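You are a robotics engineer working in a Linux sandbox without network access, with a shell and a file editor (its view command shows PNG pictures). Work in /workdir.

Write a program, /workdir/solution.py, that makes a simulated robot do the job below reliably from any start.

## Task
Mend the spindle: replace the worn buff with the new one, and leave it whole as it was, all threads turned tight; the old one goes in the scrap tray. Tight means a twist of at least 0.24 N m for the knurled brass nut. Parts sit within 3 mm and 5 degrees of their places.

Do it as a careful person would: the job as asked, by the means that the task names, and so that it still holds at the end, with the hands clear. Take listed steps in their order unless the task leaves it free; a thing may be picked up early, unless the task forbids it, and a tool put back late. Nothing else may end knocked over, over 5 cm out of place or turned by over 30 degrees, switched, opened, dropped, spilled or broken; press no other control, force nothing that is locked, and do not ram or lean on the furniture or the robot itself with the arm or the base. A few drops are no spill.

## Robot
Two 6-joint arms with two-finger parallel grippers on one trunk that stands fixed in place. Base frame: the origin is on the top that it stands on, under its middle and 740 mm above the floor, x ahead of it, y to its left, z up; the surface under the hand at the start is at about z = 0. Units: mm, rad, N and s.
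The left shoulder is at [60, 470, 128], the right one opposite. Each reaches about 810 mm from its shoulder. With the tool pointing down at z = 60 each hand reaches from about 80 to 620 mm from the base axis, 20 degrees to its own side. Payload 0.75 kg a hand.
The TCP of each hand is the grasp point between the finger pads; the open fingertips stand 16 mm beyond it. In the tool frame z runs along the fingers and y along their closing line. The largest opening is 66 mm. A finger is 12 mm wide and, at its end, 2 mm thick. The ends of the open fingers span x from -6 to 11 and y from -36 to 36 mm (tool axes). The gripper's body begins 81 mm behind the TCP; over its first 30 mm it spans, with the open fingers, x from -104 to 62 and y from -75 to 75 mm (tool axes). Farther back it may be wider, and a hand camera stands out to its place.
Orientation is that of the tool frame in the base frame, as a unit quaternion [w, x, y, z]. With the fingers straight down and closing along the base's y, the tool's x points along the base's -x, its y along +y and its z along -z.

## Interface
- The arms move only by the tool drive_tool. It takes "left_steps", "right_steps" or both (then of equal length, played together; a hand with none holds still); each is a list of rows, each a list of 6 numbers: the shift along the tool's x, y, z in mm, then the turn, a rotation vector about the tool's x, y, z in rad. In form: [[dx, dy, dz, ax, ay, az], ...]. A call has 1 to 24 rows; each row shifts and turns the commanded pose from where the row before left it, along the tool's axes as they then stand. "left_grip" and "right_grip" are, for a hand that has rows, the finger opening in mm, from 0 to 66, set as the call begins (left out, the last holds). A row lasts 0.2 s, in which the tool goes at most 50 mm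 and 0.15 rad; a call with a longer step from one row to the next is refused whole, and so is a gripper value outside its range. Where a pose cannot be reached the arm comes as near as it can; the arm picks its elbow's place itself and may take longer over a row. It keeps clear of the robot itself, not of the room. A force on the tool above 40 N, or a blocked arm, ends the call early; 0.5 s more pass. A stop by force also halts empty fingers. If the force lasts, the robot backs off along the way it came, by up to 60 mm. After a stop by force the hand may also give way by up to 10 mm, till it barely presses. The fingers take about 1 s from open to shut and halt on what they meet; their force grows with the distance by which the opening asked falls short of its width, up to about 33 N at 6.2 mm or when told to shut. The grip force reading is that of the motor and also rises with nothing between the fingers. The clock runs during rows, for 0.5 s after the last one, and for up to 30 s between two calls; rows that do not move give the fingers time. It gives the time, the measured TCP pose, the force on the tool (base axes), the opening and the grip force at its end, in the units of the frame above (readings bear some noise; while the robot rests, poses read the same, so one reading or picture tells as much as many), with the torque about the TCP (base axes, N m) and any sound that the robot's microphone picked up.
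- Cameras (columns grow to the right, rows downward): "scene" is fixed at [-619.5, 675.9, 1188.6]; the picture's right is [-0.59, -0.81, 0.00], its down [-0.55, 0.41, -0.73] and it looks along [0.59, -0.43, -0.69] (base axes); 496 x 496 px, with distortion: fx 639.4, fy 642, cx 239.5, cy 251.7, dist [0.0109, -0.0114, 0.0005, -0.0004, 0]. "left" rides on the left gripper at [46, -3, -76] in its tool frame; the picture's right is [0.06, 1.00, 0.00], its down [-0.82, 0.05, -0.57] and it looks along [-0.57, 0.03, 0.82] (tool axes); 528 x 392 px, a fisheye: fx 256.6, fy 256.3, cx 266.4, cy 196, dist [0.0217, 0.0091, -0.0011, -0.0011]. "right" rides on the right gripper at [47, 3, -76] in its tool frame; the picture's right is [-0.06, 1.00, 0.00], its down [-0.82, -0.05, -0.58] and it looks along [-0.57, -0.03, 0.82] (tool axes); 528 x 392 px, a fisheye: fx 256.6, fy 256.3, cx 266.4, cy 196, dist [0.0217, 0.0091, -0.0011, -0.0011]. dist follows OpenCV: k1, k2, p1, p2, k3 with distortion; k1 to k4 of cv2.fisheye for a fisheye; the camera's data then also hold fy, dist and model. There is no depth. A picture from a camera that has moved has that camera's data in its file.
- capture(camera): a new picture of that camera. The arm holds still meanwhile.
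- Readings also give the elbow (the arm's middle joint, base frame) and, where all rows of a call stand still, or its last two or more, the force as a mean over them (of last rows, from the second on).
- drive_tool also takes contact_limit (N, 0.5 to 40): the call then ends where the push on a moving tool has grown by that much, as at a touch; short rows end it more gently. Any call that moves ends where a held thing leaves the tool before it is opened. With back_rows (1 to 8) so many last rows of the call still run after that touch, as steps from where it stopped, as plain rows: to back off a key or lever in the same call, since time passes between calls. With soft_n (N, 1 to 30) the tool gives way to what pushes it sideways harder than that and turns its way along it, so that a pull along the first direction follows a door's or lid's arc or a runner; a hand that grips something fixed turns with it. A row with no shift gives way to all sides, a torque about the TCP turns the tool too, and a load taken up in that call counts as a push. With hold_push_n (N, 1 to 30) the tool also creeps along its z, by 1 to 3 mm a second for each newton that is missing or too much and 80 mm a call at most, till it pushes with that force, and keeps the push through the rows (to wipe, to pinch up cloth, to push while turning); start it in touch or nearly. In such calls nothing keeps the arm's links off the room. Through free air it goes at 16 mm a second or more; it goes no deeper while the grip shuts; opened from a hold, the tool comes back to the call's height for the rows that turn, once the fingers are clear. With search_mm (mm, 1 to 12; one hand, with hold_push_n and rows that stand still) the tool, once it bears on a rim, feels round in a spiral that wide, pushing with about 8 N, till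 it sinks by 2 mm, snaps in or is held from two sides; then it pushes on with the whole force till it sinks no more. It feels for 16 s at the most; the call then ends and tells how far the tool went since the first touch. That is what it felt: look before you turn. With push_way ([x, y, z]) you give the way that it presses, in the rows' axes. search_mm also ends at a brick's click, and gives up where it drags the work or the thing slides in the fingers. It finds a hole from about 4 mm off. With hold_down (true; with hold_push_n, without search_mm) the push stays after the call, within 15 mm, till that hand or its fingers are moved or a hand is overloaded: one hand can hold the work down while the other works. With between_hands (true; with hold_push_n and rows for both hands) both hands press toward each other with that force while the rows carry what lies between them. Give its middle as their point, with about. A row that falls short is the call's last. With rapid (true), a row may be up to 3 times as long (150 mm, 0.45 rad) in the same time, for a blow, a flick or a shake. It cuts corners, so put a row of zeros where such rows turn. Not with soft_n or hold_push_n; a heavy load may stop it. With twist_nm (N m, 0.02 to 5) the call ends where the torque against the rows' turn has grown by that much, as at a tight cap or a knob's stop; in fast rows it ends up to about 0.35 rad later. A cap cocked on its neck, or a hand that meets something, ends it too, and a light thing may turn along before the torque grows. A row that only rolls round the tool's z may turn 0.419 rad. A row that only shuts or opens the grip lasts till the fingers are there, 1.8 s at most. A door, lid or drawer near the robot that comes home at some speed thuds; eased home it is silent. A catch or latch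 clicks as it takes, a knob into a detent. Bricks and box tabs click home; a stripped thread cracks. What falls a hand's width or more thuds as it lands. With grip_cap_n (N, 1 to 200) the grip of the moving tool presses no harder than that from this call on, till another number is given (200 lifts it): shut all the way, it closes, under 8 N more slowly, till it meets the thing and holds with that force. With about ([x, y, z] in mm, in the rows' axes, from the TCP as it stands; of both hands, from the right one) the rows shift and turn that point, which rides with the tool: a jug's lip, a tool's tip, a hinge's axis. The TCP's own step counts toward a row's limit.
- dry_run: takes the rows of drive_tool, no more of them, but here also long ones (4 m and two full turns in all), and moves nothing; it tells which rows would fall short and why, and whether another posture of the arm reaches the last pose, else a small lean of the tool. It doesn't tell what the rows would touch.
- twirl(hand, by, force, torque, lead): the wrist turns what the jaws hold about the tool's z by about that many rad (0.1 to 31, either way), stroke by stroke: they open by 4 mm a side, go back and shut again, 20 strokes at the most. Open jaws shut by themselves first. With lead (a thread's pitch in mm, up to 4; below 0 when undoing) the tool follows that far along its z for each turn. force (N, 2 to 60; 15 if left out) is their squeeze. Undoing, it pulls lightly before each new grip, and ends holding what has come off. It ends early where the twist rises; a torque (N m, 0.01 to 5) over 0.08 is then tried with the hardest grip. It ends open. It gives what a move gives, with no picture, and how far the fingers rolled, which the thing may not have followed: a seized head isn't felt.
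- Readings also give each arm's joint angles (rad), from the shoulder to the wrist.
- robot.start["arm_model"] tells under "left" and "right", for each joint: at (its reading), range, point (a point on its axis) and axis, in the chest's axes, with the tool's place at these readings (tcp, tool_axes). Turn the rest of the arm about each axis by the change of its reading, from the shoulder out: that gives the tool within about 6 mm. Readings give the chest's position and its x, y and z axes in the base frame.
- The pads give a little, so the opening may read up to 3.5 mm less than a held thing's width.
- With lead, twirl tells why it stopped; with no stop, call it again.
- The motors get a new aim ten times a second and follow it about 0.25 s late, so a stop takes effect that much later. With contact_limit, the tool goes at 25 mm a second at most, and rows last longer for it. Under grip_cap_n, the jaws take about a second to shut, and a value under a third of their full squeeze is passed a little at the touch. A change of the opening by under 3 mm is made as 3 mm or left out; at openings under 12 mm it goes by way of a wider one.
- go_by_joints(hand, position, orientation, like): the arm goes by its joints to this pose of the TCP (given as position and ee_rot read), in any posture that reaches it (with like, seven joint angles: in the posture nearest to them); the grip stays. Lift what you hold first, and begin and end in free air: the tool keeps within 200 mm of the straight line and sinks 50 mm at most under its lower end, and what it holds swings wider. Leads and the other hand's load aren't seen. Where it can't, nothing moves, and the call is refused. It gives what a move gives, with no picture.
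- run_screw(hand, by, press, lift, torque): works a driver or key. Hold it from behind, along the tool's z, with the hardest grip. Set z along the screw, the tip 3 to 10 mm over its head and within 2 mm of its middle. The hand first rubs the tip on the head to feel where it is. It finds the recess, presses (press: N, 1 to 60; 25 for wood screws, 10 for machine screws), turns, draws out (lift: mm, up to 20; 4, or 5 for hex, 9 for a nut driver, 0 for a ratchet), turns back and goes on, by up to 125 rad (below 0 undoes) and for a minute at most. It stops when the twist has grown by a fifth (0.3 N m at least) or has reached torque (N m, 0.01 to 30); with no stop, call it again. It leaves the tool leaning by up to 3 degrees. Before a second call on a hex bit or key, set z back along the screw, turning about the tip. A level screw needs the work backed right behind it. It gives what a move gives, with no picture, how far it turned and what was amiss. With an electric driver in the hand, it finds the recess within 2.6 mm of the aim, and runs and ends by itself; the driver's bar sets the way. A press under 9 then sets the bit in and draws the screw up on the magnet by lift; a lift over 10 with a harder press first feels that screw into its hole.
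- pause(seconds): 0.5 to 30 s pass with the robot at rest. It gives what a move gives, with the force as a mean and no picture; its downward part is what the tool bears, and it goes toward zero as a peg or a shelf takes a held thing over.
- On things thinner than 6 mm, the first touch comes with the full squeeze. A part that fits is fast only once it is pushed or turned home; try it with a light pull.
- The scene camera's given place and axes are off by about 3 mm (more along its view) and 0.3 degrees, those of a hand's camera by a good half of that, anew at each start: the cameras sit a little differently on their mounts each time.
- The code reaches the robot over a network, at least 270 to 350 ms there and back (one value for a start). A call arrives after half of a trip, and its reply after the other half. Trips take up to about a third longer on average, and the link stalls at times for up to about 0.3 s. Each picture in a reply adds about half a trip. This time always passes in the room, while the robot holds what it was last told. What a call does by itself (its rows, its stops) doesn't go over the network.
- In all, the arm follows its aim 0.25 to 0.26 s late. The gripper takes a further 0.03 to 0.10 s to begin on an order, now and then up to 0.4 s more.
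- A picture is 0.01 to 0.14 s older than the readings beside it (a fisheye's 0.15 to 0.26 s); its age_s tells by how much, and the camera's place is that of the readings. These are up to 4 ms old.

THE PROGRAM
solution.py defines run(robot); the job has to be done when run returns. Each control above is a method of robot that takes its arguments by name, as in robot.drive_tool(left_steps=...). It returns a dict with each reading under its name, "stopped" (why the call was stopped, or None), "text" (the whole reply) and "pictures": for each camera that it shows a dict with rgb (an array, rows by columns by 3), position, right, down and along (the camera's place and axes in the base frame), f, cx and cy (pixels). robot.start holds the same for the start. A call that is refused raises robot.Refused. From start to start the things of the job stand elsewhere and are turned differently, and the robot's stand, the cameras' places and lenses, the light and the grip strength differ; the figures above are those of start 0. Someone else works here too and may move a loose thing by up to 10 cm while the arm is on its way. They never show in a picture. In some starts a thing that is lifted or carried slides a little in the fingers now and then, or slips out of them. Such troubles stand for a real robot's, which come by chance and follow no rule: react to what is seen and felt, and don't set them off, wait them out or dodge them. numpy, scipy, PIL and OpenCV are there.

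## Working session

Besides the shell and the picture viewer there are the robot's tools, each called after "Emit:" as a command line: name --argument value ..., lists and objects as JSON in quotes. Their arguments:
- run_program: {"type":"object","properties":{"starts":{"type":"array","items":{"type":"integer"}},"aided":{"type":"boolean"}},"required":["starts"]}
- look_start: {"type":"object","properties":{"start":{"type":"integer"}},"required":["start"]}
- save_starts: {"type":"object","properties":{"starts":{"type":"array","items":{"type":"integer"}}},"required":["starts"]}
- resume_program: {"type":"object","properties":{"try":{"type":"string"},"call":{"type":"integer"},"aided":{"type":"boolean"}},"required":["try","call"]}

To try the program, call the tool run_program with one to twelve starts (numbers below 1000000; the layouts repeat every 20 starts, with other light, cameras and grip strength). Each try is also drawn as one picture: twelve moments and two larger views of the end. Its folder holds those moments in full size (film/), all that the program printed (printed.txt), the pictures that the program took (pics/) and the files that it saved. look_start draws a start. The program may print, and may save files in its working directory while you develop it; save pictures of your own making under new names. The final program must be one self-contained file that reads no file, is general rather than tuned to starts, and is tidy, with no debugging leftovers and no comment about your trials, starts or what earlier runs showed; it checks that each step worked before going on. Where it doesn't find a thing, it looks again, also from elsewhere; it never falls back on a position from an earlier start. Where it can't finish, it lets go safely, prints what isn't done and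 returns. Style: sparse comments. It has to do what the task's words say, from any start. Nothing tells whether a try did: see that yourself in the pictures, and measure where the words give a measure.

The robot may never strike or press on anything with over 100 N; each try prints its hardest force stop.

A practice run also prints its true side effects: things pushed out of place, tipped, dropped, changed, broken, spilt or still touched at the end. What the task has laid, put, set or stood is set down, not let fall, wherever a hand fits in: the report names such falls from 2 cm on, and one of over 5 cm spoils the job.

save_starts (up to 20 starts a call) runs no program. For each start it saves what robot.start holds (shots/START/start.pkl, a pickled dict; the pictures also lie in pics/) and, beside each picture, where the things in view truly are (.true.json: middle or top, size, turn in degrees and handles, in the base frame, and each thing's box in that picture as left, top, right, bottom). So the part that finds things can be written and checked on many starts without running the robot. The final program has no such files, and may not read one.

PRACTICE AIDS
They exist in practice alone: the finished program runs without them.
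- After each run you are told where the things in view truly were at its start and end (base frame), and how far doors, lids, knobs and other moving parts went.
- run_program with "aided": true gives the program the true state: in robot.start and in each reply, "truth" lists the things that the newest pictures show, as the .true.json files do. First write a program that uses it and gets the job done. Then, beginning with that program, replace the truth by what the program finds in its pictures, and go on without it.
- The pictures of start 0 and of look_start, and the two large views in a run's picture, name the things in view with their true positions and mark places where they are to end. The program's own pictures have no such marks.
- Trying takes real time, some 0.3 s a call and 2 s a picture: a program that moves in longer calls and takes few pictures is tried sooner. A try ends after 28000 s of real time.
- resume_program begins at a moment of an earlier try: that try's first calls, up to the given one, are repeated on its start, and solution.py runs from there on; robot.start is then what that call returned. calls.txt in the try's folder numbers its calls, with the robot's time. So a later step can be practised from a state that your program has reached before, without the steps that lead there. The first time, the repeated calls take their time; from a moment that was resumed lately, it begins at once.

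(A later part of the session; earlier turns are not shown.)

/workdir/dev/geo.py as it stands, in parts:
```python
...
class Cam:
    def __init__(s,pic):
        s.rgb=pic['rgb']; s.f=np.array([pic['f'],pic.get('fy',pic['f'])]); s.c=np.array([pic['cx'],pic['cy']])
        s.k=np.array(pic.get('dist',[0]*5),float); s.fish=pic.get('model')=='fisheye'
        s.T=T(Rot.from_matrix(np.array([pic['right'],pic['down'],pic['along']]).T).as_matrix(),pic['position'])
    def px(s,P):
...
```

```bash
cd /workdir; mkdir -p src; cat > src/a_base.py <<'E'
import numpy as np
import cv2
from scipy.spatial import ConvexHull
from scipy.spatial.transform import Rotation

UP = np.array([0.0, 0.0, 1.0])


class Trouble(Exception):
    """A step cannot be done."""


# ---------------------------------------------------------------- geometry

def rot(v):
    return cv2.Rodrigues(np.asarray(v, float))[0]


def rotvec(R):
    return Rotation.from_matrix(R).as_rotvec()


def frame(R=None, p=(0, 0, 0)):
    M = np.eye(4)
    if R is not None:
        M[:3, :3] = R
    M[:3, 3] = p
    return M


def inv(M):
    return frame(M[:3, :3].T, -M[:3, :3].T @ M[:3, 3])


def apply(M, P):
    return np.asarray(P, float) @ M[:3, :3].T + M[:3, 3]


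def unit(v):
    return v / (np.linalg.norm(v, axis=-1, keepdims=True) + 1e-12)


def offset(A, B):
    """The shift and turn that take pose B to pose A."""
    return np.r_[A[:3, 3] - B[:3, 3], rotvec(A[:3, :3] @ B[:3, :3].T)]


def nudged(M, d):
    return frame(rot(d[3:]) @ M[:3, :3], M[:3, 3] + d[:3])


def lean(axis):
    """Degrees between an axis and the vertical."""
    return np.degrees(np.arccos(np.clip(axis[2], -1, 1)))


# ---------------------------------------------------------------- shapes

class Turned:
    """A body of revolution, as frusta (low radius, high radius, low z, high z) from the bottom up."""

    def __init__(self, steps, bore=0.0):
        self.steps = np.array(steps, float)
        self.bore = bore
        self.rings = sorted({ring for a, b, z0, z1 in steps for ring in ((a, z0), (b, z1))})
        if bore:
            self.rings += [(bore, steps[0][2]), (bore, steps[-1][3])]

    def edges(self, eye, gap):
        """Points and tangents of the rims and of the outline as seen from eye."""
        points, tangents = [], []
        for r, z in self.rings:
            n = max(12, int(2 * np.pi * r / gap))
            a = (np.arange(n) + 0.5) * 2 * np.pi / n
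            points.append(np.c_[r * np.cos(a), r * np.sin(a), np.full(n, z)])
            tangents.append(np.c_[-np.sin(a), np.cos(a), np.zeros(n)])
        for r0, r1, z0, z1 in self.steps:
            slope = (r1 - r0) / (z1 - z0)
            c = (r0 + slope * (eye[2] - z0)) / max(np.hypot(*eye[:2]), 1e-6)
            n = int(1.5 * (z1 - z0) / gap)
            if abs(c) > 0.9 or not n:
                continue
            t = (np.arange(n) + 0.5) / n
            for side in (-1, 1):
                a = np.arctan2(eye[1], eye[0]) + side * np.arccos(c)
                out = np.array([np.cos(a), np.sin(a), 0])
                points.append(np.outer(r0 + (r1 - r0) * t, out) + np.outer(z0 + (z1 - z0) * t, UP))
                tangents.append(np.tile(slope * out + UP, (n, 1)))
        return np.vstack(points), np.vstack(tangents)

    def hides(self, P, eye, slack=0.15):
        D = eye - P
        dz = np.where(np.abs(D[:, 2]) < 1e-9, 1e-9, D[:, 2])
        hidden = np.zeros(len(P), bool)
        for k, (r0, r1, z0, z1) in enumerate(self.steps):
            based = k > 0 and self.steps[k - 1, 1] >= r0
            capped = k + 1 < len(self.steps) and self.steps[k + 1, 0] >= r1
            ta = (z0 + (-slack if based else slack) - P[:, 2]) / dz
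            tb = (z1 + (slack if capped else -slack) - P[:, 2]) / dz
            t0, t1 = np.maximum(np.minimum(ta, tb), 0), np.minimum(np.maximum(ta, tb), 1)
            slope = (r1 - r0) / (z1 - z0)
            r, dr = r0 - slack + slope * (P[:, 2] - z0), slope * D[:, 2]
            a = D[:, 0] ** 2 + D[:, 1] ** 2 - dr ** 2
            b = P[:, 0] * D[:, 0] + P[:, 1] * D[:, 1] - r * dr
            c = P[:, 0] ** 2 + P[:, 1] ** 2 - r ** 2
            tm = np.clip(-b / np.where(np.abs(a) < 1e-9, 1e-9, a), t0, t1)
            hidden |= (t1 > t0) & (np.min([(a * t + 2 * b) * t + c for t in (t0, t1, tm)], 0) < 0)
        return hidden


class Slab:
    """A flat block with a bevelled rim, given as (inset, z) pairs. Only its outline counts as an edge."""

    def __init__(self, half, rim):
        self.half, self.rim = np.array(half, float), np.array(rim, float)

    def edges(self, eye, gap):
        points, tangents = [], []
        for k in (0, 1):
            for side in (-1, 1):
                out = self.half[k] - self.rim[:, 0]
                i = np.argmax(np.arctan2(out - side * eye[k], eye[2] - self.rim[:, 1]))
                along = np.arange(4 - self.half[1 - k], self.half[1 - k] - 4, gap)
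                P = np.zeros((len(along), 3))
                P[:, k], P[:, 1 - k], P[:, 2] = side * out[i], along, self.rim[i, 1]
                points.append(P)
                tangents.append(np.tile(np.eye(3)[1 - k], (len(P), 1)))
        return np.vstack(points), np.vstack(tangents)

    def hides(self, P, eye):
        return np.zeros(len(P), bool)


class Lines:
    """Straight edges that hide nothing."""

    def __init__(self, ends):
        self.ends = np.array(ends, float)

    def edges(self, eye, gap):
        runs = [np.linspace(a, b, 2 + int(np.linalg.norm(b - a) / gap)) for a, b in self.ends]
        return np.vstack(runs), np.vstack([np.tile(unit(r[-1] - r[0]), (len(r), 1)) for r in runs])

    def hides(self, P, eye):
        return np.zeros(len(P), bool)


class Lump:
    """A convex body that only hides things."""

    def __init__(self, corners):
        self.corners = np.array(corners, float)
        self.faces = ConvexHull(self.corners).equations

    def hides(self, P, eye, margin=0.8):
        start = P @ self.faces[:, :3].T + self.faces[:, 3] - margin
        rate = (eye - P) @ self.faces[:, :3].T
        t = -start / np.where(np.abs(rate) < 1e-9, 1e-9, rate)
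        return np.where(rate < 0, t, 0).max(1).clip(0) < np.where(rate >= 0, t, 1).min(1).clip(None, 1)


def discs(*rows):
    return [(r, r, z0, z1) for r, z0, z1 in rows]
E
cat > src/b_things.py <<'E'


# ---------------------------------------------------------------- the spindle, its parts and the hand

class Part:
    """A ring on the spindle. It is gripped by its top step, with the hand pitched by so many degrees."""

    def __init__(self, name, steps, pitch, tips):
        self.name, self.pitch, self.tips = name, pitch, tips
        self.shape = Turned(discs(*steps), BORE)
        self.radius = max(s[0] for s in steps)
        self.width, self.height = 2 * steps[-1][0], steps[-1][2]
        self.seat = None
        self.place = None


BORE, SHAFT_RADIUS, SHAFT_TOP, SHOULDER = 6.0, 5.0, 176.0, 40.0
BUFF = [(44.8, 0, 18), (20, 18, 32)]
BASE = [(Slab((50, 70), [(0, 1), (0, 8.5), (2.6, 11.7)]), frame()),
        (Turned([(30, 22, 12, SHOULDER)]), frame())]
BASE += [(Turned(discs((5.4, 12, 15))), frame(p=(x, y, 0))) for x in (-35.7, 35.7) for y in (-55.7, 55.7)]


def make_parts():
    """The stack from the bottom up, and the new buff. A buff sits so low that the palm must lean past the shaft."""
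    stack = [Part("worn buff", BUFF, 42, 20.0),
             Part("brush", [(45, 0, 17.5), (27, 17.5, 18), (20, 18, 32)], 20, 20.0),
             Part("spacer", [(14, 0, 16)], 20, 3.0),
             Part("burnisher", [(38, 0, 14), (20, 14, 28)], 20, 16.0),
             Part("flange", [(24, 0, 4), (15, 4, 14)], 20, 5.8),
             Part("nut", [(11.2, 0, 4), (18, 4, 16)], 0, 2.0)]
    z = SHOULDER
    for part in stack:
        part.seat, z = z, z + part.height
    new = Part("new buff", BUFF, 42, 20.0)
    new.seat = SHOULDER
    return stack, new


def spindle_bodies(stack):
    low = stack[-1].seat + stack[-1].height if stack else SHOULDER
    shaft = [(Turned(discs((SHAFT_RADIUS, low, SHAFT_TOP))), frame())] if low < SHAFT_TOP else []
    return BASE + shaft + [(part.shape, frame(p=(0, 0, part.seat))) for part in stack]


# One finger in the tool frame, with y counted outward from the end of its pad.
FINGER_EDGES = np.array([[[8.4, 0.09, 16.24], [0.6, -0.07, 15.9]],
                         [[-2.0, 0.23, 14.13], [-21.44, 5.37, -41.72]],
                         [[8.54, 3.73, 14.59], [16.03, 17.99, -21.31]]])
FINGER_LUMPS = [[(9.3, 0, 16.5), (-0.7, 0, 16.5), (9.3, 2.5, 16.5), (-0.7, 2.5, 16.5),
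                 (-25, 6, -53), (17, 5, -33), (18.5, 23, -33), (-25, 30, -53)],
                [(17, 5, -33), (20, 30, -33), (23, 7, -45), (23, 36, -42), (23, 7, -72), (23, 45, -72),
                 (-25, 6, -53), (-25, 40, -53), (-25, 7, -72), (-25, 45, -72)]]
FINGER_CORNER = np.array([9.3, 0, 16.5])


def on_finger(points, side, gap):
    return (np.array(points, float) + [0, gap / 2, 0]) * [1, side, 1]
E
cat > src/c_vision.py <<'E'


# ---------------------------------------------------------------- pictures

class View:
    """A picture, its lens, and the bodies (in the camera's frame) that stand in the way."""

    def __init__(self, picture):
        self.rgb = np.asarray(picture["rgb"])
        self.size = np.array(self.rgb.shape[1::-1])
        self.focus = np.array([picture["f"], picture.get("fy", picture["f"])], float)
        self.centre = np.array([picture["cx"], picture["cy"]], float)
        self.dist = np.r_[np.array(picture.get("dist", []), float), np.zeros(5)]
        self.fisheye = picture.get("model") == "fisheye"
        axes = np.array([picture["right"], picture["down"], picture["along"]], float).T
        self.pose = frame(Rotation.from_matrix(axes).as_matrix(), picture["position"])
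        r, g, b = np.moveaxis(np.sqrt(self.rgb.astype(np.float32) + 8) * 16, 2, 0)
        self.tones = np.dstack([(r + g + b) / 3, 1.2 * (r - g), 0.6 * (r + g) - 1.2 * b])
        self.screens = []
        self.mask = np.zeros(self.rgb.shape[:2], bool)
        self.ridges = None

    def pixels(self, P):
        k = self.dist
        if self.fisheye:
            r = np.hypot(P[..., 0], P[..., 1]) + 1e-9
            t = np.minimum(np.arctan2(r, P[..., 2]), 1.7)
            s = t * t
            xy = P[..., :2] * (t * (1 + s * (k[0] + s * (k[1] + s * (k[2] + s * k[3])))) / r)[..., None]
        else:
            x, y = np.moveaxis(P[..., :2] / np.maximum(P[..., 2:], 1e-3), -1, 0).clip(-1.5, 1.5)
            s = x * x + y * y
            g = 1 + s * (k[0] + s * (k[1] + s * k[4]))
            xy = np.stack([x * g + 2 * k[2] * x * y + k[3] * (s + 2 * x * x),
                           y * g + k[2] * (s + 2 * y * y) + 2 * k[3] * x * y], -1)
        return xy * self.focus + self.centre

    def rays(self, uv):
        aim = uv = np.asarray(uv, float)
        for _ in range(4):
            xy = (aim - self.centre) / self.focus
            t = np.linalg.norm(xy, axis=-1, keepdims=True) + 1e-9
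            ray = np.concatenate([xy * np.sin(t) / t, np.cos(t)] if self.fisheye else [xy, t * 0 + 1], -1)
            aim = aim + uv - self.pixels(ray)
        return unit(ray)

    def inside(self, uv, margin=3):
        return ((uv > margin) & (uv < self.size - 1 - margin)).all(-1)

    def lookup(self, image, uv):
        at = np.clip(np.round(uv).astype(int), 0, self.size - 1)
        return image[at[..., 1], at[..., 0]]

    def add_fingers(self, mount, gap):
        mask = np.zeros(self.mask.shape, np.uint8)
        for side in (-1, 1):
            for corners in FINGER_LUMPS:
                lump = Lump(apply(inv(mount), on_finger(corners, side, gap)))
                self.screens.append((lump, frame()))
                cv2.fillConvexPoly(mask, cv2.convexHull(self.pixels(lump.corners).astype(np.int32)), 1)
        self.mask = cv2.dilate(mask, np.ones((5, 5), np.uint8)) > 0

    def outline(self, M, bodies, gap=2.0, screened=True):
        """The visible edge points of bodies at pose M in the camera: points, pixels and normals."""
        eye = inv(M)[:3, 3]
        found = [(B, *shape.edges(apply(inv(B), eye), gap)) for shape, B in bodies]
        P = np.vstack([apply(B, p) for B, p, _ in found])
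        D = np.vstack([d @ B[:3, :3].T for B, _, d in found])
        uv = self.pixels(apply(M, P))
        keep = self.inside(uv) if screened else np.ones(len(P), bool)
        for shape, B in bodies + [(s, inv(M) @ B) for s, B in self.screens if screened]:
            keep[keep] = ~shape.hides(apply(inv(B), P[keep]), apply(inv(B), eye))
        P, D, uv = P[keep], D[keep], uv[keep]
        along = unit(self.pixels(apply(M, P + 0.1 * D)) - uv)
        return P, uv, np.c_[along[:, 1], -along[:, 0]]

    def nearest_edges(self, uv, normals, width):
        """How far along each normal the likeliest edge lies, and its contrast."""
        reach = np.ceil(2.2 * width) + 1
        s = np.arange(-reach, reach + 0.01, 0.5)
        tones = 0
        for aside in (-1.2, 0, 1.2):
            at = (uv + aside * normals[:, ::-1] * [-1, 1])[:, None] + s[:, None] * normals[:, None]
            tones = tones + cv2.remap(self.tones, at.astype(np.float32), None, cv2.INTER_CUBIC,
                                      borderMode=cv2.BORDER_REPLICATE)
        g, s = np.linalg.norm(tones[:, 4:] - tones[:, :-4], axis=2) / 6, s[2:-2]
        peak = (g[:, 1:-1] >= g[:, :-2]) & (g[:, 1:-1] > g[:, 2:])
        merit = peak * np.sqrt(g[:, 1:-1]) * np.exp(-0.5 * (s[1:-1] / (1.2 * width)) ** 2)
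        k = merit.argmax(1) + 1
        a, b, c = (g[np.arange(len(g)), k + i] for i in (-1, 0, 1))
        return s[k] + 0.5 * np.clip(0.5 * (a - c) / np.minimum(a - 2 * b + c, -1e-6), -0.5, 0.5), b * peak.any(1)

    def edge_strength(self, uv, normals):
        """From 0 to 1: how clear an edge with that normal lies at each pixel."""
        if self.ridges is None:
            smooth = cv2.GaussianBlur(self.tones, (0, 0), 1.1)
            gx, gy = cv2.Sobel(smooth, cv2.CV_32F, 1, 0) / 8, cv2.Sobel(smooth, cv2.CV_32F, 0, 1) / 8
            g = [np.linalg.norm(gx * np.cos(a) + gy * np.sin(a), axis=2) for a in np.arange(8) * np.pi / 8]
            self.ridges = np.array([cv2.GaussianBlur(np.tanh(np.maximum(g[k] - g[k - 4], 0) / 6), (0, 0), 1.0)
                                    for k in range(8)])
            self.ridges[:, self.mask] = 0.15
            self.ridges[:, [0, -1]] = self.ridges[:, :, [0, -1]] = 0.1
        way = np.round(np.arctan2(normals[..., 1], normals[..., 0]) * 8 / np.pi).astype(int) % 8
        at = np.clip(np.round(uv).astype(int), 0, self.size - 1)
        return self.ridges[way, at[..., 1], at[..., 0]]


class Fit:
    """The pose of bodies in a picture, refined on their edges from pose M, with a prior about pose mean."""

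    def __init__(self, view, bodies, M, spread, mean=None, widths=(3, 2, 1.5, 1.2, 1.2)):
        mean = M if mean is None else mean
        prior = np.linalg.inv(spread) if np.ndim(spread) == 2 else np.diag(1 / np.square(spread))
        self.pose, self.count, self.support, self.info = M, 0, 0.0, np.zeros((6, 6))
        for width in widths:
            P, uv, normals = view.outline(M, bodies)
            if len(P) < 12:
                return
            miss, contrast = view.nearest_edges(uv, normals, width)
            X = apply(M, P)
            G = np.stack([((view.pixels(X + 0.01 * e) - uv) * normals).sum(1) * 100 for e in np.eye(3)], 1)
            J = np.c_[G, np.cross(X - M[:3, 3], G)]
            sure, pull, step = np.clip((contrast - 2) / 8, 0, 1), prior @ offset(M, mean), np.zeros(6)
            for k in range(5):
                w = sure / (1 + ((miss - J @ step) / (width * (0.5 if k else 1))) ** 2) ** 2
                info = J.T @ (J * w[:, None])
                step = np.linalg.solve(info + prior, J.T @ (w * miss) - pull)
            M = nudged(M, step)
        self.pose, self.count, self.info = M, len(P), info
        self.support = float((np.clip((contrast - 2) / 4, 0, 1) * (np.abs(miss - J @ step) < 0.9)).mean())


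def best_aim(view, bodies, M, reach):
    """M turned about the camera so that the outline lies best on the picture's edges, within reach pixels."""
    span = np.arange(-reach, reach + 1, 1.5)
    shifts = np.stack(np.meshgrid(span, span), -1).reshape(-1, 1, 2)
    found = []
    for roll in np.linspace(-1, 1, 5) * reach / 350:
        rolled = frame(rot(unit(M[:3, 3]) * roll)) @ M
        _, uv, normals = view.outline(rolled, bodies, 5.0)
        if len(uv) >= 12:
            score = view.edge_strength(uv + shifts, normals).mean(1)
            a, b = view.rays([uv.mean(0), uv.mean(0) + shifts[score.argmax(), 0]])
            found.append((score.max(), frame(rot(np.cross(a, b))) @ rolled))
    return max(found, key=lambda f: f[0])[1] if found else M


def camera_mount(view, mount, gap):
    """The camera's pose on the hand, corrected by where the fingers appear."""
    bodies = [(Lines([on_finger(edge, side, gap) for edge in FINGER_EDGES for side in (-1, 1)]), frame())]
    M = inv(mount)
    P, uv, normals = view.outline(M, bodies)
    shifts = np.stack(np.meshgrid(np.arange(-4, 4.1, 0.5), np.arange(-4, 4.1, 0.5), np.arange(-8, 8.1, 1)), -1)
    shifts = shifts.reshape(-1, 1, 3)
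    score = view.edge_strength(view.pixels(apply(M, P) + shifts), normals).mean(1)
    first = frame(p=shifts[score.argmax(), 0]) @ M
    fit = Fit(view, bodies, first, (2, 2, 3, 0.003, 0.003, 0.003), M, (2, 1.5, 1, 1))
    return inv(fit.pose), fit.support
E
cat > src/d_arm.py <<'E'


# ---------------------------------------------------------------- arms

JOINTS = [0, 1, 3, 4, 5, 6]
FRICTION = np.array([0.006, 0.0105, 0.009, 0.004, 0.005, 0.004])
DROOP = np.array([0, 0.009, 0.004, 0, 0.004, 0])
# What the readings may be off by: the stand, the plate's turn, joint zeros, joint scales, the hand's seat.
ERROR_SPREAD = np.r_[12, 12, 3, 0.1, 0.012, 0.012, 0.012, 0.04, 0.04, 0.04, [0.008] * 6, [1.0] * 3, [0.008] * 3]
MID_POSTURE = np.array([0, 0, 1.8, 0, 1.0, 0])


class Hold:
    """A point and an upward axis in the tool frame. Of the two rolling joints, one stays at a fixed angle."""

    def __init__(self, point, axis, roll=0.0):
        self.point, self.axis = np.array(point, float), unit(np.array(axis, float))
        self.fixed, self.roll = (3 if self.axis[2] > -0.87 else 5), roll

    @staticmethod
    def pitched(degrees, point=(0, 0, 0)):
        return Hold(point, [-np.sin(np.radians(degrees)), 0, -np.cos(np.radians(degrees))])


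class Arm:
    """One arm: its kinematics, what its camera has shown about their errors, and its moves."""

    def __init__(self, robot, side):
        self.robot, self.side = robot, side
        start = robot.start
        model = start["arm_model"][side]
        chest = frame(np.array(start["chest axes"], float).T, start["chest position"])
        self.zero = np.array(model["at"])[JOINTS]
        self.limits = np.array(model["range"])[JOINTS]
        self.pivots = apply(chest, np.array(model["point"])[JOINTS])
        self.axes = unit(np.array(model["axis"])[JOINTS] @ chest[:3, :3].T)
        self.tool = chest @ frame(Rotation.from_matrix(np.array(model["tool_axes"]).T).as_matrix(), model["tcp"])
        self.shoulder = self.pivots[1]
        self.error, self.doubt = np.zeros(len(ERROR_SPREAD)), np.diag(ERROR_SPREAD ** 2)
        self.lag = np.array([DROOP + FRICTION, DROOP - FRICTION])
        self.take(start)
        self.command = self.chain(self.q)[0]
        self.mount = inv(self.command) @ View(start["pictures"][side]).pose
        self.hold = Hold.pitched(0)

    def chain(self, q):
        """The tool's pose, and each joint's axis and pivot."""
        M, axes, pivots = np.eye(4), [], []
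        for axis, pivot, turn in zip(self.axes, self.pivots, q - self.zero):
            axes.append(M[:3, :3] @ axis)
            pivots.append(apply(M, pivot))
            R = rot(axis * turn)
            M = M @ frame(R, pivot - R @ pivot)
        return M @ self.tool, np.array(axes), np.array(pivots)

    def true_chain(self, q, error=None):
        e = self.error if error is None else error
        M, axes, pivots = self.chain(q + e[4:10] + e[10:16] * (q - MID_POSTURE - [self.zero[0], 0, 0, 0, 0, 0]))
        return frame(p=e[:3]) @ M @ frame(rot(e[19:22]), e[16:19]), axes, pivots + e[:3]

    def pose(self, q=None):
        return self.true_chain(self.q if q is None else q)[0]

    def where(self, hold=None):
        return apply(self.pose(), (hold or self.hold).point)

    def take(self, reply):
        """Note a reply's readings, with the joint angles made to agree with the finer reading of the pose."""
        w, x, y, z = reply[self.side + "_ee_rot"]
        read = frame(Rotation.from_quat([x, y, z, w]).as_matrix(), reply[self.side + "_position"])
        q = np.array(reply[self.side + "_joint angles"], float)[JOINTS]
        M, axes, pivots = self.chain(q)
        weight = np.array([1, 1, 1, 100, 100, 100])
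        J = np.vstack([np.cross(axes, M[:3, 3] - pivots).T, axes.T]) * weight[:, None]
        self.q = q + np.linalg.solve(J.T @ J + 900 * np.eye(6), J.T @ (offset(read, M) * weight))
        self.gap = reply[self.side + "_finger_gap"]
        self.reply = reply
        return reply

    def solve(self, hold, target, q=None, up=UP):
        """Joint angles that put the hold's point at target with its axis along up; None if out of reach."""
        if q is None:
            way = np.asarray(target)[:2] - self.shoulder[:2]
            ahead = self.tool[:2, 3] - self.shoulder[:2]
            turn = np.arctan2(ahead[0] * way[1] - ahead[1] * way[0], ahead @ way)
            q = np.r_[self.zero[0] + turn * np.sign(self.axes[0, 2]), MID_POSTURE[1:]]
        q = np.array(q, float)
        q[hold.fixed] = hold.roll
        free = np.arange(6) != hold.fixed
        for _ in range(40):
            M, axes, pivots = self.true_chain(q)
            point, axis = apply(M, hold.point), M[:3, :3] @ hold.axis
            miss = np.r_[target - point, 200 * (up - axis)]
            if np.abs(miss).max() < 0.02:
                return q if q[2] > 0.33 else None
            J = np.vstack([np.cross(axes, point - pivots).T, 200 * np.cross(axes, axis).T])[:, free]
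            step = np.linalg.solve(J.T @ J + 10 * np.eye(5), J.T @ miss)
            q[free] += step * min(1, 0.4 / np.abs(step).max())
            q = np.clip(q, self.limits[:, 0] + 0.03, self.limits[:, 1] - 0.03)
        return None

    def call(self, name, **arguments):
        return self.take(getattr(self.robot, name)(**arguments))

    def send(self, commands, **options):
        """Play commanded joint angles, a row each."""
        poses = [self.command]
        for q in commands:
            goal, last = self.chain(q)[0], poses[-1]
            d = offset(goal, last)
            n = int(max(np.linalg.norm(d[:3]) / 48, np.linalg.norm(d[3:]) / 0.145)) + 1
            poses += [nudged(last, d * k / n) for k in range(1, n + 1)]
        steps = [inv(a) @ b for a, b in zip(poses, poses[1:])]
        rows = [np.r_[s[:3, 3], rotvec(s[:3, :3])].tolist() for s in steps]
        self.command = poses[-1]
        for k in range(0, len(rows), 24):
            if self.call("drive_tool", **{self.side + "_steps": rows[k:k + 24]}, **options)["stopped"]:
                self.forget_command()
                return False
        return True

    def rest(self, q=None):
        """The command under which the joints stay at q with no pull on their friction."""
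        return (self.q if q is None else q) - self.lag.mean(0)

    def forget_command(self):
        self.command = self.chain(self.rest())[0]

    def sync(self):
        """Make the command known again. Only in free air."""
        goal = self.chain(self.rest())[0]
        x, y, z, w = Rotation.from_matrix(goal[:3, :3]).as_quat()
        try:
            self.call("go_by_joints", hand=self.side, position=goal[:3, 3].tolist(), orientation=[w, x, y, z],
                      like=np.insert(self.q, 2, 0).tolist())
            self.command = goal
        except self.robot.Refused:
            pass

    def glide(self, path, learn=True):
        """Follow joint angles, leading each joint by its friction, and let the lead go at the end."""
        way, commands, last = np.zeros(6), [], self.q
        for q in path:
            way = np.where(np.abs(q - last) > 4e-4, np.sign(q - last), way)
            commands.append(self.rest(q) + way * (self.lag[0] - self.lag[1]) / 2)
            last = q
        free = self.send(commands + commands[-1:] * 3 + [self.rest(last)])
        if free and learn:
            miss = np.clip(self.joint_miss(last), -0.004, 0.004)
            self.lag[0] += 0.7 * miss * (way < 0)
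            self.lag[1] += 0.7 * miss * (way > 0)
            middle, half = self.lag.mean(0), np.clip((self.lag[0] - self.lag[1]) / 2, 0.3 * FRICTION, 2.5 * FRICTION)
            self.lag = np.array([middle + half, middle - half])
        return free

    def joint_miss(self, q):
        """Reading less q, with what the fixed rolling joint is off by put down to the other one."""
        miss, fixed = self.q - q, self.hold.fixed
        if fixed == 3:
            miss[5] += miss[3] * (self.chain(q)[1][3] @ self.chain(q)[1][5])
            miss[3] = 0
        return miss

    def line(self, hold, targets, pace):
        """Joint angles along straight lines through targets, pace mm a row; None if out of reach."""
        path, last = [self.q], self.where(hold)
        for target in targets:
            n = int(np.linalg.norm(target - last) / pace) + 1
            for point in np.linspace(last, target, n + 1)[1:]:
                path.append(self.solve(hold, point, path[-1]))
                if path[-1] is None:
                    return None
            last = np.asarray(target, float)
        return path[1:]

    def move(self, *targets, hold=None, pace=25.0, learn=True):
        """Carry the hold's point straight through targets. A change of hold is spread over the way."""
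        self.hold = hold or self.hold
        path = self.line(self.hold, targets, pace)
        if path is None:
            raise Trouble(f"the {self.side} hand cannot reach {np.round(targets[-1])}")
        first = self.solve(self.hold, self.where(), self.q)
        surplus = self.q - (path[0] if first is None else first)
        path = [path[0]] * max(0, int(np.abs(surplus).max() / 0.08) + 1 - len(path)) + path
        fade = np.linspace(1, 0, len(path) + 1)[1:]
        return self.glide([q + f * surplus for q, f in zip(path, fade)], learn)

    def miss(self, target):
        return target - self.where(), lean(self.pose()[:3, :3] @ self.hold.axis)

    def settle(self, target, across=0.4, height=0.8, tries=6):
        """Correct in small steps until the hold's point reads as being at target."""
        for k in range(tries + 1):
            d, tilt = self.miss(target)
            if np.hypot(*d[:2]) < across and abs(d[2]) < height and tilt < 0.5:
                return True
            if k < tries:
                self.move(target, pace=10.0)
        return False

    def grip(self, gap, rows=2, **options):
        self.send([self.rest()] * rows, **{self.side + "_grip": float(gap)}, **options)

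    def look(self):
        picture = self.robot.capture(camera=self.side)["pictures"][self.side]
        view = View(picture)
        view.pose = self.pose() @ self.mount
        view.add_fingers(self.mount, self.gap)
        return view

    def spindle_in_camera(self, spindle, error):
        return inv(self.true_chain(self.q, error)[0] @ self.mount) @ spindle @ frame(rot(UP * error[3]))

    def expect(self, spindle):
        """Where the spindle should appear in the camera, and how that depends on the errors."""
        M = self.spindle_in_camera(spindle, self.error)
        steps = np.diag(ERROR_SPREAD * 0.01)
        J = np.array([offset(self.spindle_in_camera(spindle, self.error + s), M) / s.sum() for s in steps]).T
        return M, J

    def learn(self, spindle, fit):
        """A Kalman step on the errors, from one sighting of the spindle."""
        noise = 6 * np.linalg.inv(fit.info + np.diag([1e-4] * 3 + [1.0] * 3)) + np.diag([0.2] * 3 + [0.0012] * 3) ** 2
        before = self.error
        for _ in range(2):
            M, J = self.expect(spindle)
            gain = self.doubt @ J.T @ np.linalg.inv(J @ self.doubt @ J.T + noise)
            self.error = before + gain @ (offset(fit.pose, M) + J @ (self.error - before))
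        self.doubt = self.doubt - gain @ J @ self.doubt + np.diag(ERROR_SPREAD * 0.004) ** 2
E
cat > dev/build.py <<'E'
import glob,sys
code=''.join(open(f).read() for f in sorted(glob.glob('/workdir/src/*.py')))
open('/workdir/dev/core.py','w').write(code)
if 'final' in sys.argv: open('/workdir/solution.py','w').write(code)
E
cat > dev/rec.py <<'E'
"""dev-only recorder: wraps the robot, logs calls, saves fit overlays"""
import pickle, numpy as np, cv2, os, time
import core
np.set_printoptions(suppress=True,precision=2,linewidth=220)
class Rec:
    def __init__(s,robot):
        s._r=robot; s.start=robot.start; s.Refused=robot.Refused; s.calls=[]; s.f=open('trace.txt','w'); s.fits=[]; s.truth=robot.start.get('truth'); s.clock=0
        global REC; REC=s
    def __getattr__(s,name):
        def f(**k):
            try: r=getattr(s._r,name)(**k)
            except s.Refused as e:
                s.calls.append((name,k,e)); log('REFUSED',name,e); raise
            s.calls.append((name,k,r))
            if r.get('truth') and name=='capture': s.truth=r['truth']
            s.clock=r.get('clock',s.clock)
            extra=[l for l in r['text'].split('\n') if not l.startswith(('left_','right_','chest','clock','taken','left joints allow','right joints allow'))]
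            if r.get('stopped') or extra: log('  #',name,r.get('stopped'),extra)
            return r
        return f
    def save(s):
        s.f.flush(); pickle.dump((s.start,[(n,k,r if isinstance(r,dict) else str(r)) for n,k,r in s.calls]),open('calls.pkl','wb'))
REC=None
def log(*a):
    print(f'[{len(REC.calls)} {REC.clock:.0f}s]',*a,file=REC.f); REC.f.flush()
def overlay(view,bodies,M,sc=2,crop=True,col=None):
    P,uv,n=view.outline(M,bodies)
    im=cv2.resize(view.rgb[...,::-1],None,fx=sc,fy=sc,interpolation=cv2.INTER_CUBIC)
    if len(uv):
        miss,c=view.nearest_edges(uv,n,1.2)
        for p,ok in zip(uv,(np.abs(miss)<.9)&(c>4)):
            cv2.circle(im,tuple(int(v) for v in np.round((p+.5)*sc-.5)),1,(0,255,0) if ok else (255,0,255),-1)
        if crop:
            lo=np.maximum((uv.min(0)-25)*sc,0).astype(int); hi=((uv.max(0)+25)*sc).astype(int); im=im[lo[1]:hi[1],lo[0]:hi[0]]
    return im
def shot(tag,view,bodies,M,**k):
    os.makedirs('ov',exist_ok=True); cv2.imwrite(f'ov/{len(REC.calls):04d}_{tag}.jpg',overlay(view,bodies,M,**k))
E
python3 dev/build.py
cat > solution.py <<'E'
import sys; sys.path.insert(0,'/workdir/dev')
from core import *
from rec import *
def see(a,S,stack,tag):
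    v=a.look(); B=spindle_bodies(stack); M,Jm=a.expect(S); C=Jm@a.doubt@Jm.T*4+np.diag([1,1,1,.005,.005,.005])**2
    p=[0,0,170]; first=np.sqrt(C[3,3]+C[4,4])>.03
    M1=best_aim(v,B,M,30 if first else 6)
    f=Fit(v,B,M1,C,M); pre=v.pose[:3,:3]@(apply(f.pose,p)-apply(M,p)); pt=np.degrees(v.pose[:3,:3]@np.cross(M[:3,2],f.pose[:3,2]))
    a.learn(S,f); M=a.expect(S)[0]
    log(tag,'sup %.2f'%f.support,'pre',pre,pt[:2],'post',v.pose[:3,:3]@(apply(f.pose,p)-apply(M,p)),'q45',a.q[3:5])
    shot(tag,v,B,f.pose)
def run(robot):
    robot=Rec(robot)
    try: main(robot)
    finally: robot.save()
def main(robot):
    tr={t['name']:t for t in robot.start['truth']}
    S=frame(p=[*tr['clamping flange']['centre'][:2],0]); s=S[:3,3]
    stack,new=make_parts()
    arms=[Arm(robot,h) for h in('left','right')]
    a=min(arms,key=lambda a:np.linalg.norm(a.shoulder[:2]-s[:2]))
    m,sup=camera_mount(View(robot.start['pictures'][a.side]),a.mount,a.gap); log('mount',a.mount[:3,3],m[:3,3],sup); a.mount=m
    log('q',a.q); a.sync(); log('q',a.q)
    out=unit(np.r_[s[:2]-a.shoulder[:2],0]); lat=np.cross(UP,out)
    def go(p,hold=None,fine=True):
        a.move(p,hold=hold); d,t=a.miss(p); n=len(robot.calls)
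        if fine: a.settle(p)
        d2,t2=a.miss(p)
        log('go',np.array([d@out,d@lat,d[2],t]),'->',len(robot.calls)-n,np.array([d2@out,d2@lat,d2[2],t2]),(a.lag*1000).round().astype(int).tolist())
    go(s-out*120+UP*280,Hold.pitched(10),False); see(a,S,stack,'v')
    for back,z,pitch in[(60,230,20),(90,130,35),(0,205,0),(0,205,20),(0,215,42),(70,150,42),(90,70,42),(70,150,42)]:
        go(s-out*back+UP*z,Hold.pitched(pitch)); see(a,S,stack,'v')
    go(s-out*70+UP*215); go(s+UP*205,Hold.pitched(20))
    for d in[lat*20,0*lat,-lat*20,0*lat,lat*2,-lat,out*2,-out,UP*3,-UP*5]:
        go(s+UP*205+d); see(a,S,stack,'w')
    for i in range(2):
        a.call('pause',seconds=5); log('pause',a.miss(s+UP*200))
E
```

```text
(no output)
```

Emit:
run_program --starts '[12,17]' --aided true

```text
start 12: the program ran to its end; ended at 225 s after 126 calls; force stops 0; side effects: none; picture: runs/005_start12/film.png
truly, at the start (base frame, mm): buff middle [148.0, 265.0, 16.0], turned -91.0 degrees; round horsehair brush middle [210.0, 50.0, 88.0], turned -90.0 degrees; felt burnisher middle [210.0, 50.0, 134.0], turned -90.0 degrees; clamping flange middle [210.0, 50.0, 155.0], turned -90.0 degrees; knurled brass nut middle [210.0, 50.0, 170.0], turned -90.0 degrees; worn buff middle [210.0, 50.0, 56.0], turned -90.0 degrees; scrap tray top [220.0, -280.0, 4.0], turned -90.0 degrees; scrap tray middle [220.0, -280.0, 18.0], turned -90.0 degrees; leaflet middle [536.0, 228.0, 133.0], turned -89.0 degrees
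truly, at the end (base frame, mm): buff middle [148.0, 265.0, 16.0], turned -91.0 degrees; round horsehair brush middle [210.0, 50.0, 88.0], turned -90.0 degrees; felt burnisher middle [210.0, 50.0, 134.0], turned -90.0 degrees; clamping flange middle [210.0, 50.0, 155.0], turned -90.0 degrees; knurled brass nut middle [210.0, 50.0, 170.0], turned -90.0 degrees; worn buff middle [210.0, 50.0, 56.0], turned -90.0 degrees; scrap tray top [220.0, -280.0, 4.0], turned -90.0 degrees; scrap tray middle [220.0, -280.0, 18.0], turned -90.0 degrees; leaflet middle [536.0, 228.0, 133.0], turned -89.0 degrees

start 17: the program ran to its end; ended at 257 s after 139 calls; force stops 0; side effects: none; picture: runs/005_start17/film.png
truly, at the start (base frame, mm): buff middle [175.0, 252.0, 16.0], turned 124.0 degrees; round horsehair brush middle [310.0, -50.0, 88.0], turned -90.0 degrees; felt burnisher middle [310.0, -50.0, 134.0], turned -90.0 degrees; clamping flange middle [310.0, -50.0, 155.0], turned -90.0 degrees; knurled brass nut middle [310.0, -50.0, 170.0], turned -90.0 degrees; worn buff middle [310.0, -50.0, 56.0], turned -90.0 degrees; scrap tray top [320.0, -380.0, 4.0], turned -90.0 degrees; scrap tray middle [320.0, -380.0, 18.0], turned -90.0 degrees
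truly, at the end (base frame, mm): buff middle [175.0, 252.0, 16.0], turned 124.0 degrees; round horsehair brush middle [310.0, -50.0, 88.0], turned -90.0 degrees; felt burnisher middle [310.0, -50.0, 134.0], turned -90.0 degrees; clamping flange middle [310.0, -50.0, 155.0], turned -90.0 degrees; knurled brass nut middle [310.0, -50.0, 170.0], turned -90.0 degrees; worn buff middle [310.0, -50.0, 56.0], turned -90.0 degrees; scrap tray top [320.0, -380.0, 4.0], turned -90.0 degrees; leaflet middle [512.0, 142.0, 133.0], turned -93.0 degrees; scrap tray middle [320.0, -380.0, 18.0], turned -90.0 degrees
```

```bash
cd /workdir; for d in $(ls -d runs/* | tail -2); do echo $d; cat $d/trace.txt | sed 's/  */ /g; s/\[ /[/g; s/, /,/g'; done
```

```text
runs/005_start12
[0 0s] mount [45.4 -3.46 -75.15] [46.92 -2.2 -77.27] 1.0
[0 0s] q [1.04 0.24 0.91 0. 2.02 1.04]
[1 1s] q [1.04 0.24 0.91 0. 2.01 1.03]
[2 5s] go [2.09 1.41 3.6 0.2 ] -> 0 [2.09 1.41 3.6 0.2 ] [[6,17,13,4,6,7],[-3,-2,-2,-4,-1,-4]]
[3 5s] v sup 0.86 pre [8.14 6.23 -2.57] [0.5 0.6] post [0.04 -0.03 -0.04] q45 [-0. 1.53]
[10 19s] go [0.79 1.88 5.08 0.71] -> 6 [0.29 -1.03 0.55 0.11] [[5,22,20,4,3,4],[-3,4,2,-3,-4,-8]]
[11 19s] v sup 0.84 pre [-2.83 -0.97 0.6 ] [-0.1 0.45] post [0.02 0.06 0.13] q45 [0.01 1.18]
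[18 33s] go [0.41 -1.47 -1.7 0.23] -> 6 [1.63 0.22 1.51 0.35] [[3,19,18,4,5,1],[-7,3,7,-3,0,-3]]
[19 33s] v sup 0.79 pre [-1.38 -0.54 0.47] [-0.41 -0.42] post [-0.3 0.33 0.04] q45 [0. 0.5]
[26 48s] go [-1.17 2.01 1.7 0.11] -> 6 [0.65 0.28 -0.2 0.05] [[6,28,18,3,3,5],[-4,6,5,-3,-6,-2]]
[27 48s] v sup 0.90 pre [0.3 0.15 0.97] [0.03 0.18] post [0.1 0.01 0.06] q45 [-0. 1.61]
[34 63s] go [-0.84 -1.37 -2.51 0.46] -> 6 [-0.09 -0.15 0.03 0.02] [[6,26,16,1,4,5],[-4,6,2,-3,-3,-2]]
[35 63s] v sup 0.93 pre [0.34 0.18 0.37] [0.01 0.03] post [0.17 0.1 0.19] q45 [0.02 1.13]
[41 76s] go [0.63 0.4 -1.32 0.2 ] -> 5 [0.33 -0.13 0.09 0.22] [[6,22,21,1,2,4],[-4,2,5,-3,-6,-4]]
[42 76s] v sup 0.89 pre [0.44 0.61 0.6 ] [-0. 0.01] post [0.26 0.37 0.29] q45 [0. 0.61]
[44 80s] go [-0.82 -1.21 -0.56 0.23] -> 1 [-0.16 -0.01 -0.75 0.1 ] [[6,22,21,1,-1,2],[-4,2,3,-3,-4,-2]]
[45 80s] v sup 0.72 pre [-0.03 0.1 0.04] [0.13 0.04] post [-0.01 0.01 0.02] q45 [0. 0.38]
[51 93s] go [-1.51 0.25 0.95 0.23] -> 5 [0.12 -0.02 -0.37 0.21] [[4,17,18,1,2,4],[-4,6,2,-3,-1,-2]]
[52 93s] v sup 0.76 pre [-2.35 -0.62 0.39] [-0.09 -0.25] post [-0.94 -0.29 0.05] q45 [-0.01 0.05]
[59 107s] go [1.62 -1.27 0.72 0.16] -> 6 [-0.36 0.87 -0.58 0.1 ] [[2,16,21,1,3,4],[-5,3,2,-3,0,-4]]
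[60 107s] v sup 0.73 pre [0.49 0.36 -0.03] [0.12 0.17] post [0.41 0.27 -0.01] q45 [0.01 0.38]
[64 115s] go [1.21 -0.05 -0.52 0.14] -> 3 [0.2 -0.16 0.43 0.14] [[5,13,22,1,6,1],[-5,-1,4,-3,1,-1]]
[70 127s] go [-0.93 1.24 3.09 0.2 ] -> 5 [-0.05 0.16 -0.73 0.15] [[6,23,19,0,7,3],[-2,2,3,-2,1,-1]]
[74 135s] go [-0.51 0.08 1. 0.17] -> 3 [0.25 0.14 -0.01 0.17] [[6,27,19,3,6,3],[-2,5,0,-2,3,-1]]
[75 135s] w sup 0.93 pre [-0.13 -0.39 -0.01] [0.02 0.11] post [-0.01 -0.23 -0.02] q45 [0.02 1.14]
[82 148s] go [-0.22 0.2 -0.82 0.33] -> 6 [-0.38 0.35 -0.03 0.1 ] [[7,25,22,3,5,3],[-2,3,3,-5,-4,-4]]
[83 148s] w sup 0.95 pre [-0.21 -0.11 -0.2 ] [-0.02 -0.03] post [-0.15 -0.08 -0.16] q45 [0.01 1.13]
[90 161s] go [0.24 -0.4 0.04 0.14] -> 6 [-0.96 -0.81 -0.67 0.47] [[6,26,22,2,4,2],[-2,5,2,-3,1,-5]]
[91 161s] w sup 0.91 pre [-0.19 0.31 0.28] [0.1 -0.02] post [-0.14 0.23 0.23] q45 [0.01 1.13]
[94 167s] go [0.87 0.1 0.88 0.18] -> 2 [-0.1 0.36 -0.02 0.08] [[7,24,20,-1,4,8],[-1,7,4,-5,-2,-5]]
[95 167s] w sup 0.93 pre [0.19 -0.11 0.13] [-0.06 -0.01] post [0.14 -0.08 0.11] q45 [0.01 1.13]
[102 180s] go [-0.4 0.23 -0.82 0.19] -> 6 [0.7 0.37 0.1 0.3 ] [[7,24,18,-1,5,6],[-1,6,9,-3,2,0]]
[103 180s] w sup 0.90 pre [-0.01 0.1 0.04] [-0.01 -0.06] post [-0.02 0.08 0.04] q45 [0.02 1.14]
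[106 186s] go [-1.15 -1.82 -0.6 0.47] -> 2 [-0.31 -0.08 -0.19 0.13] [[7,24,18,-2,4,5],[-2,6,7,-5,-1,-1]]
[107 186s] w sup 0.92 pre [0.22 -0.27 0.24] [0.02 0. ] post [0.17 -0.21 0.2 ] q45 [0.01 1.13]
[111 194s] go [0.44 1.73 1.37 0.26] -> 3 [0.32 -0.06 -0.44 0.2 ] [[6,25,17,-3,3,7],[0,7,5,-5,-1,2]]
[112 194s] w sup 0.90 pre [-0.16 -0.04 0.16] [0.08 -0.03] post [-0.13 -0.03 0.14] q45 [0.02 1.14]
[114 198s] go [-1.1 -0.76 -0.05 0.31] -> 1 [0.24 0.03 -0.36 0.16] [[6,25,17,-3,1,7],[-1,7,5,-5,-3,2]]
[115 198s] w sup 0.92 pre [-0.1 0.02 0.06] [-0.03 0.08] post [-0.07 0.02 0.05] q45 [0.02 1.13]
[119 206s] go [1.59 -0.11 0.47 0.4 ] -> 3 [0.25 -0.05 0.15 0.12] [[6,25,15,0,2,7],[-3,9,6,-5,-4,-2]]
[120 206s] w sup 0.92 pre [0.03 -0.08 0. ] [0.07 0.02] post [0.03 -0.07 0. ] q45 [0.01 1.14]
[123 213s] go [-0.27 -0.41 -2.24 0.36] -> 2 [-0.24 -0.01 -0.24 0.26] [[6,24,15,0,0,5],[-3,7,7,-5,-3,-3]]
[124 213s] w sup 0.91 pre [0.07 -0.14 0.05] [-0.06 -0.05] post [0.05 -0.11 0.04] q45 [0.02 1.11]
[125 219s] pause (array([0.03,-0.21,0.07]),np.float64(0.16807234593597734))
[126 225s] pause (array([0.03,-0.41,0.07]),np.float64(0.1631811962308251))
runs/005_start17
[0 0s] mount [46.35 3.77 -75.82] [47.08 2.93 -74.83] 0.9824561476707458
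[0 0s] q [0.87 0.17 1. 0. 1.98 0.86]
[1 1s] q [0.87 0.17 1. 0. 1.98 0.86]
[2 5s] go [-0.06 -0.52 3.9 0.5 ] -> 0 [-0.06 -0.52 3.9 0.5 ] [[6,22,13,4,7,5],[-5,-2,-2,-4,-1,-4]]
[3 5s] v sup 0.87 pre [-0.05 10.95 4.54] [1.3 -2.22] post [-0.06 -0.05 0.03] q45 [-0. 1.55]
[7 14s] go [1.05 0.65 2.39 0.58] -> 3 [-0.19 -0.1 0.52 0.18] [[3,24,17,4,6,4],[-8,0,1,-2,-6,-6]]
[8 14s] v sup 0.89 pre [-0.67 -0.03 0.92] [0.09 -0.04] post [-0.08 -0.07 0.17] q45 [-0.02 1.14]
[10 19s] go [0.75 -0.97 -1. 0.14] -> 1 [0.13 -0.33 0.47 0.2 ] [[6,21,16,4,9,2],[-8,1,1,-2,-6,-5]]
[11 19s] v sup 0.80 pre [0.35 -1.57 0.69] [0.31 -0.27] post [-0.22 -0.27 0.03] q45 [0. 0.44]
[18 34s] go [0.67 2.3 1.62 0.49] -> 6 [0.89 -0.11 0.17 0.21] [[6,31,17,1,7,4],[-5,3,5,-5,-6,-6]]
[19 34s] v sup 0.85 pre [-0.36 -0.02 0.63] [-0.08 0.07] post [-0.09 0.05 0.07] q45 [-0.02 1.65]
[26 50s] go [1.02 -0.32 -1.39 0.16] -> 6 [-1.78 0.42 0. 0.19] [[4,26,19,5,6,2],[-8,5,9,-3,-3,-4]]
[27 50s] v sup 0.92 pre [0.05 -0.05 0.3 ] [-0.14 0.05] post [0.03 0. 0.15] q45 [-0.02 1.12]
[34 65s] go [-0.8 0.93 -3.13 0.46] -> 6 [0.6 -0.5 0.07 0.33] [[3,24,21,5,6,3],[-7,3,6,-3,2,-6]]
[35 65s] v sup 0.88 pre [-0.1 -0.29 0.1 ] [-0.1 -0.03] post [-0.07 -0.15 0.08] q45 [0. 0.58]
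[42 79s] go [-3.04 -1.09 -4.82 0.69] -> 6 [0.59 -0.76 0.23 0.27] [[5,23,18,5,8,4],[-6,4,1,-3,2,-3]]
[43 79s] v sup 0.78 pre [0. -0.43 -0.11] [-0.22 -0.21] post [-0.08 -0.17 -0.06] q45 [0.01 0.33]
[50 95s] go [-0.36 1.34 -2.17 0.42] -> 6 [-1.94 0.99 -1.81 0.53] [[1,21,7,5,9,6],[-6,4,1,-3,0,-5]]
[51 95s] v sup 0.76 pre [4.8 -1.97 0.81] [0.21 0.05] post [1.36 -1.07 0.35] q45 [-0.08 0. ]
[56 105s] go [3.06 0.69 3.64 0.59] -> 4 [0.19 -0.29 0.08 0.13] [[-1,20,19,5,5,6],[-6,1,1,-3,0,-4]]
[57 105s] v sup 0.79 pre [-1.66 0.27 -0.18] [-0.28 -0.4 ] post [-1.34 0.23 -0.1 ] q45 [0. 0.32]
[64 119s] go [0.42 0.23 1.02 0.28] -> 6 [0.32 -0.86 0.71 0.43] [[-1,22,17,5,6,3],[-10,4,2,-3,1,-2]]
[71 134s] go [-0.24 -0.88 2.13 0.34] -> 6 [0.05 0.76 -0. 0.16] [[-2,22,18,3,5,3],[-10,4,3,-2,-2,-12]]
[78 147s] go [0.08 -2.57 0.61 0.04] -> 6 [-0.49 -1.28 0.13 0.23] [[1,22,25,6,5,-1],[-6,5,5,-3,-9,-9]]
[79 147s] w sup 0.92 pre [0.52 0.58 -0.16] [-0.12 -0.13] post [0.23 0.44 -0.16] q45 [-0.03 1.12]
[86 160s] go [1.45 2.26 0.43 0.54] -> 6 [1.05 0.42 0.56 0.28] [[4,24,22,5,1,5],[-9,5,6,-4,-6,-9]]
[87 160s] w sup 0.89 pre [0.08 0.12 -0.11] [-0.14 0.05] post [0.06 0.11 -0.09] q45 [-0.03 1.13]
[94 174s] go [-0.81 1.47 -0.09 0.33] -> 6 [0.57 -0.02 -1.21 0.26] [[2,24,27,2,-1,-1],[-8,3,8,-2,-9,-7]]
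[95 174s] w sup 0.94 pre [0.06 -0.03 0.07] [-0.09 0.03] post [0.04 -0.01 0.05] q45 [-0.03 1.12]
[102 188s] go [0.24 -1.17 -0.34 0.25] -> 6 [0.21 0.22 -1.94 0.03] [[2,24,21,3,3,0],[-6,4,9,0,-3,-8]]
[103 188s] w sup 0.90 pre [0.29 -0.02 -0.27] [-0.07 0.06] post [0.23 0. -0.23] q45 [-0.03 1.13]
[105 193s] go [-0.24 0.27 -1.76 0.12] -> 1 [-0.24 0.04 0.06 0.14] [[2,24,21,3,3,2],[-6,3,7,0,-3,-8]]
[106 193s] w sup 0.91 pre [-0.08 0.21 -0.1 ] [-0.08 -0. ] post [-0.06 0.18 -0.09] q45 [-0.03 1.12]
[107 195s] go [-0.27 0.27 -0.07 0.12] -> 0 [-0.27 0.27 -0.07 0.12] [[1,24,19,3,3,2],[-6,4,7,0,-1,-8]]
[108 195s] w sup 0.90 pre [0.27 0.18 0.06] [-0.13 0.06] post [0.22 0.16 0.04] q45 [-0.02 1.12]
[115 209s] go [1.74 -1. 0.23 0.23] -> 6 [-0.41 -0.17 0.86 0.1 ] [[2,28,18,3,3,2],[-7,6,6,0,0,-5]]
[116 209s] w sup 0.90 pre [0.07 0.05 -0.09] [-0.09 -0.05] post [0.04 0.05 -0.08] q45 [-0.03 1.13]
[123 223s] go [-2.66 -0.09 -0.05 0.17] -> 6 [-0.58 0.35 -0.34 0.23] [[2,32,20,4,3,3],[-7,5,0,-2,-2,-8]]
[124 223s] w sup 0.89 pre [0.02 0.22 0.08] [-0.12 0.03] post [0.02 0.18 0.07] q45 [-0.03 1.12]
[131 236s] go [0.5 1.09 -0.17 0.17] -> 6 [0.45 0.01 -0.08 0.1 ] [[1,28,25,2,2,2],[-7,3,0,-1,-2,-7]]
[132 236s] w sup 0.90 pre [0.13 0.14 0.19] [-0.05 -0.04] post [0.09 0.11 0.16] q45 [-0.03 1.13]
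[136 245s] go [1.69 -0.45 2.58 0.49] -> 3 [-0.11 -0.02 -0.07 0.12] [[1,28,24,2,1,1],[-7,3,6,0,-2,-7]]
[137 245s] w sup 0.87 pre [0.29 0.22 0.06] [-0.11 0.02] post [0.23 0.19 0.05] q45 [-0.02 1.11]
[138 251s] pause (array([0.31,0.02,-0.47]),np.float64(0.1172394267346134))
[139 257s] pause (array([0.21,-0.07,-0.87]),np.float64(0.12726438852626673))
```

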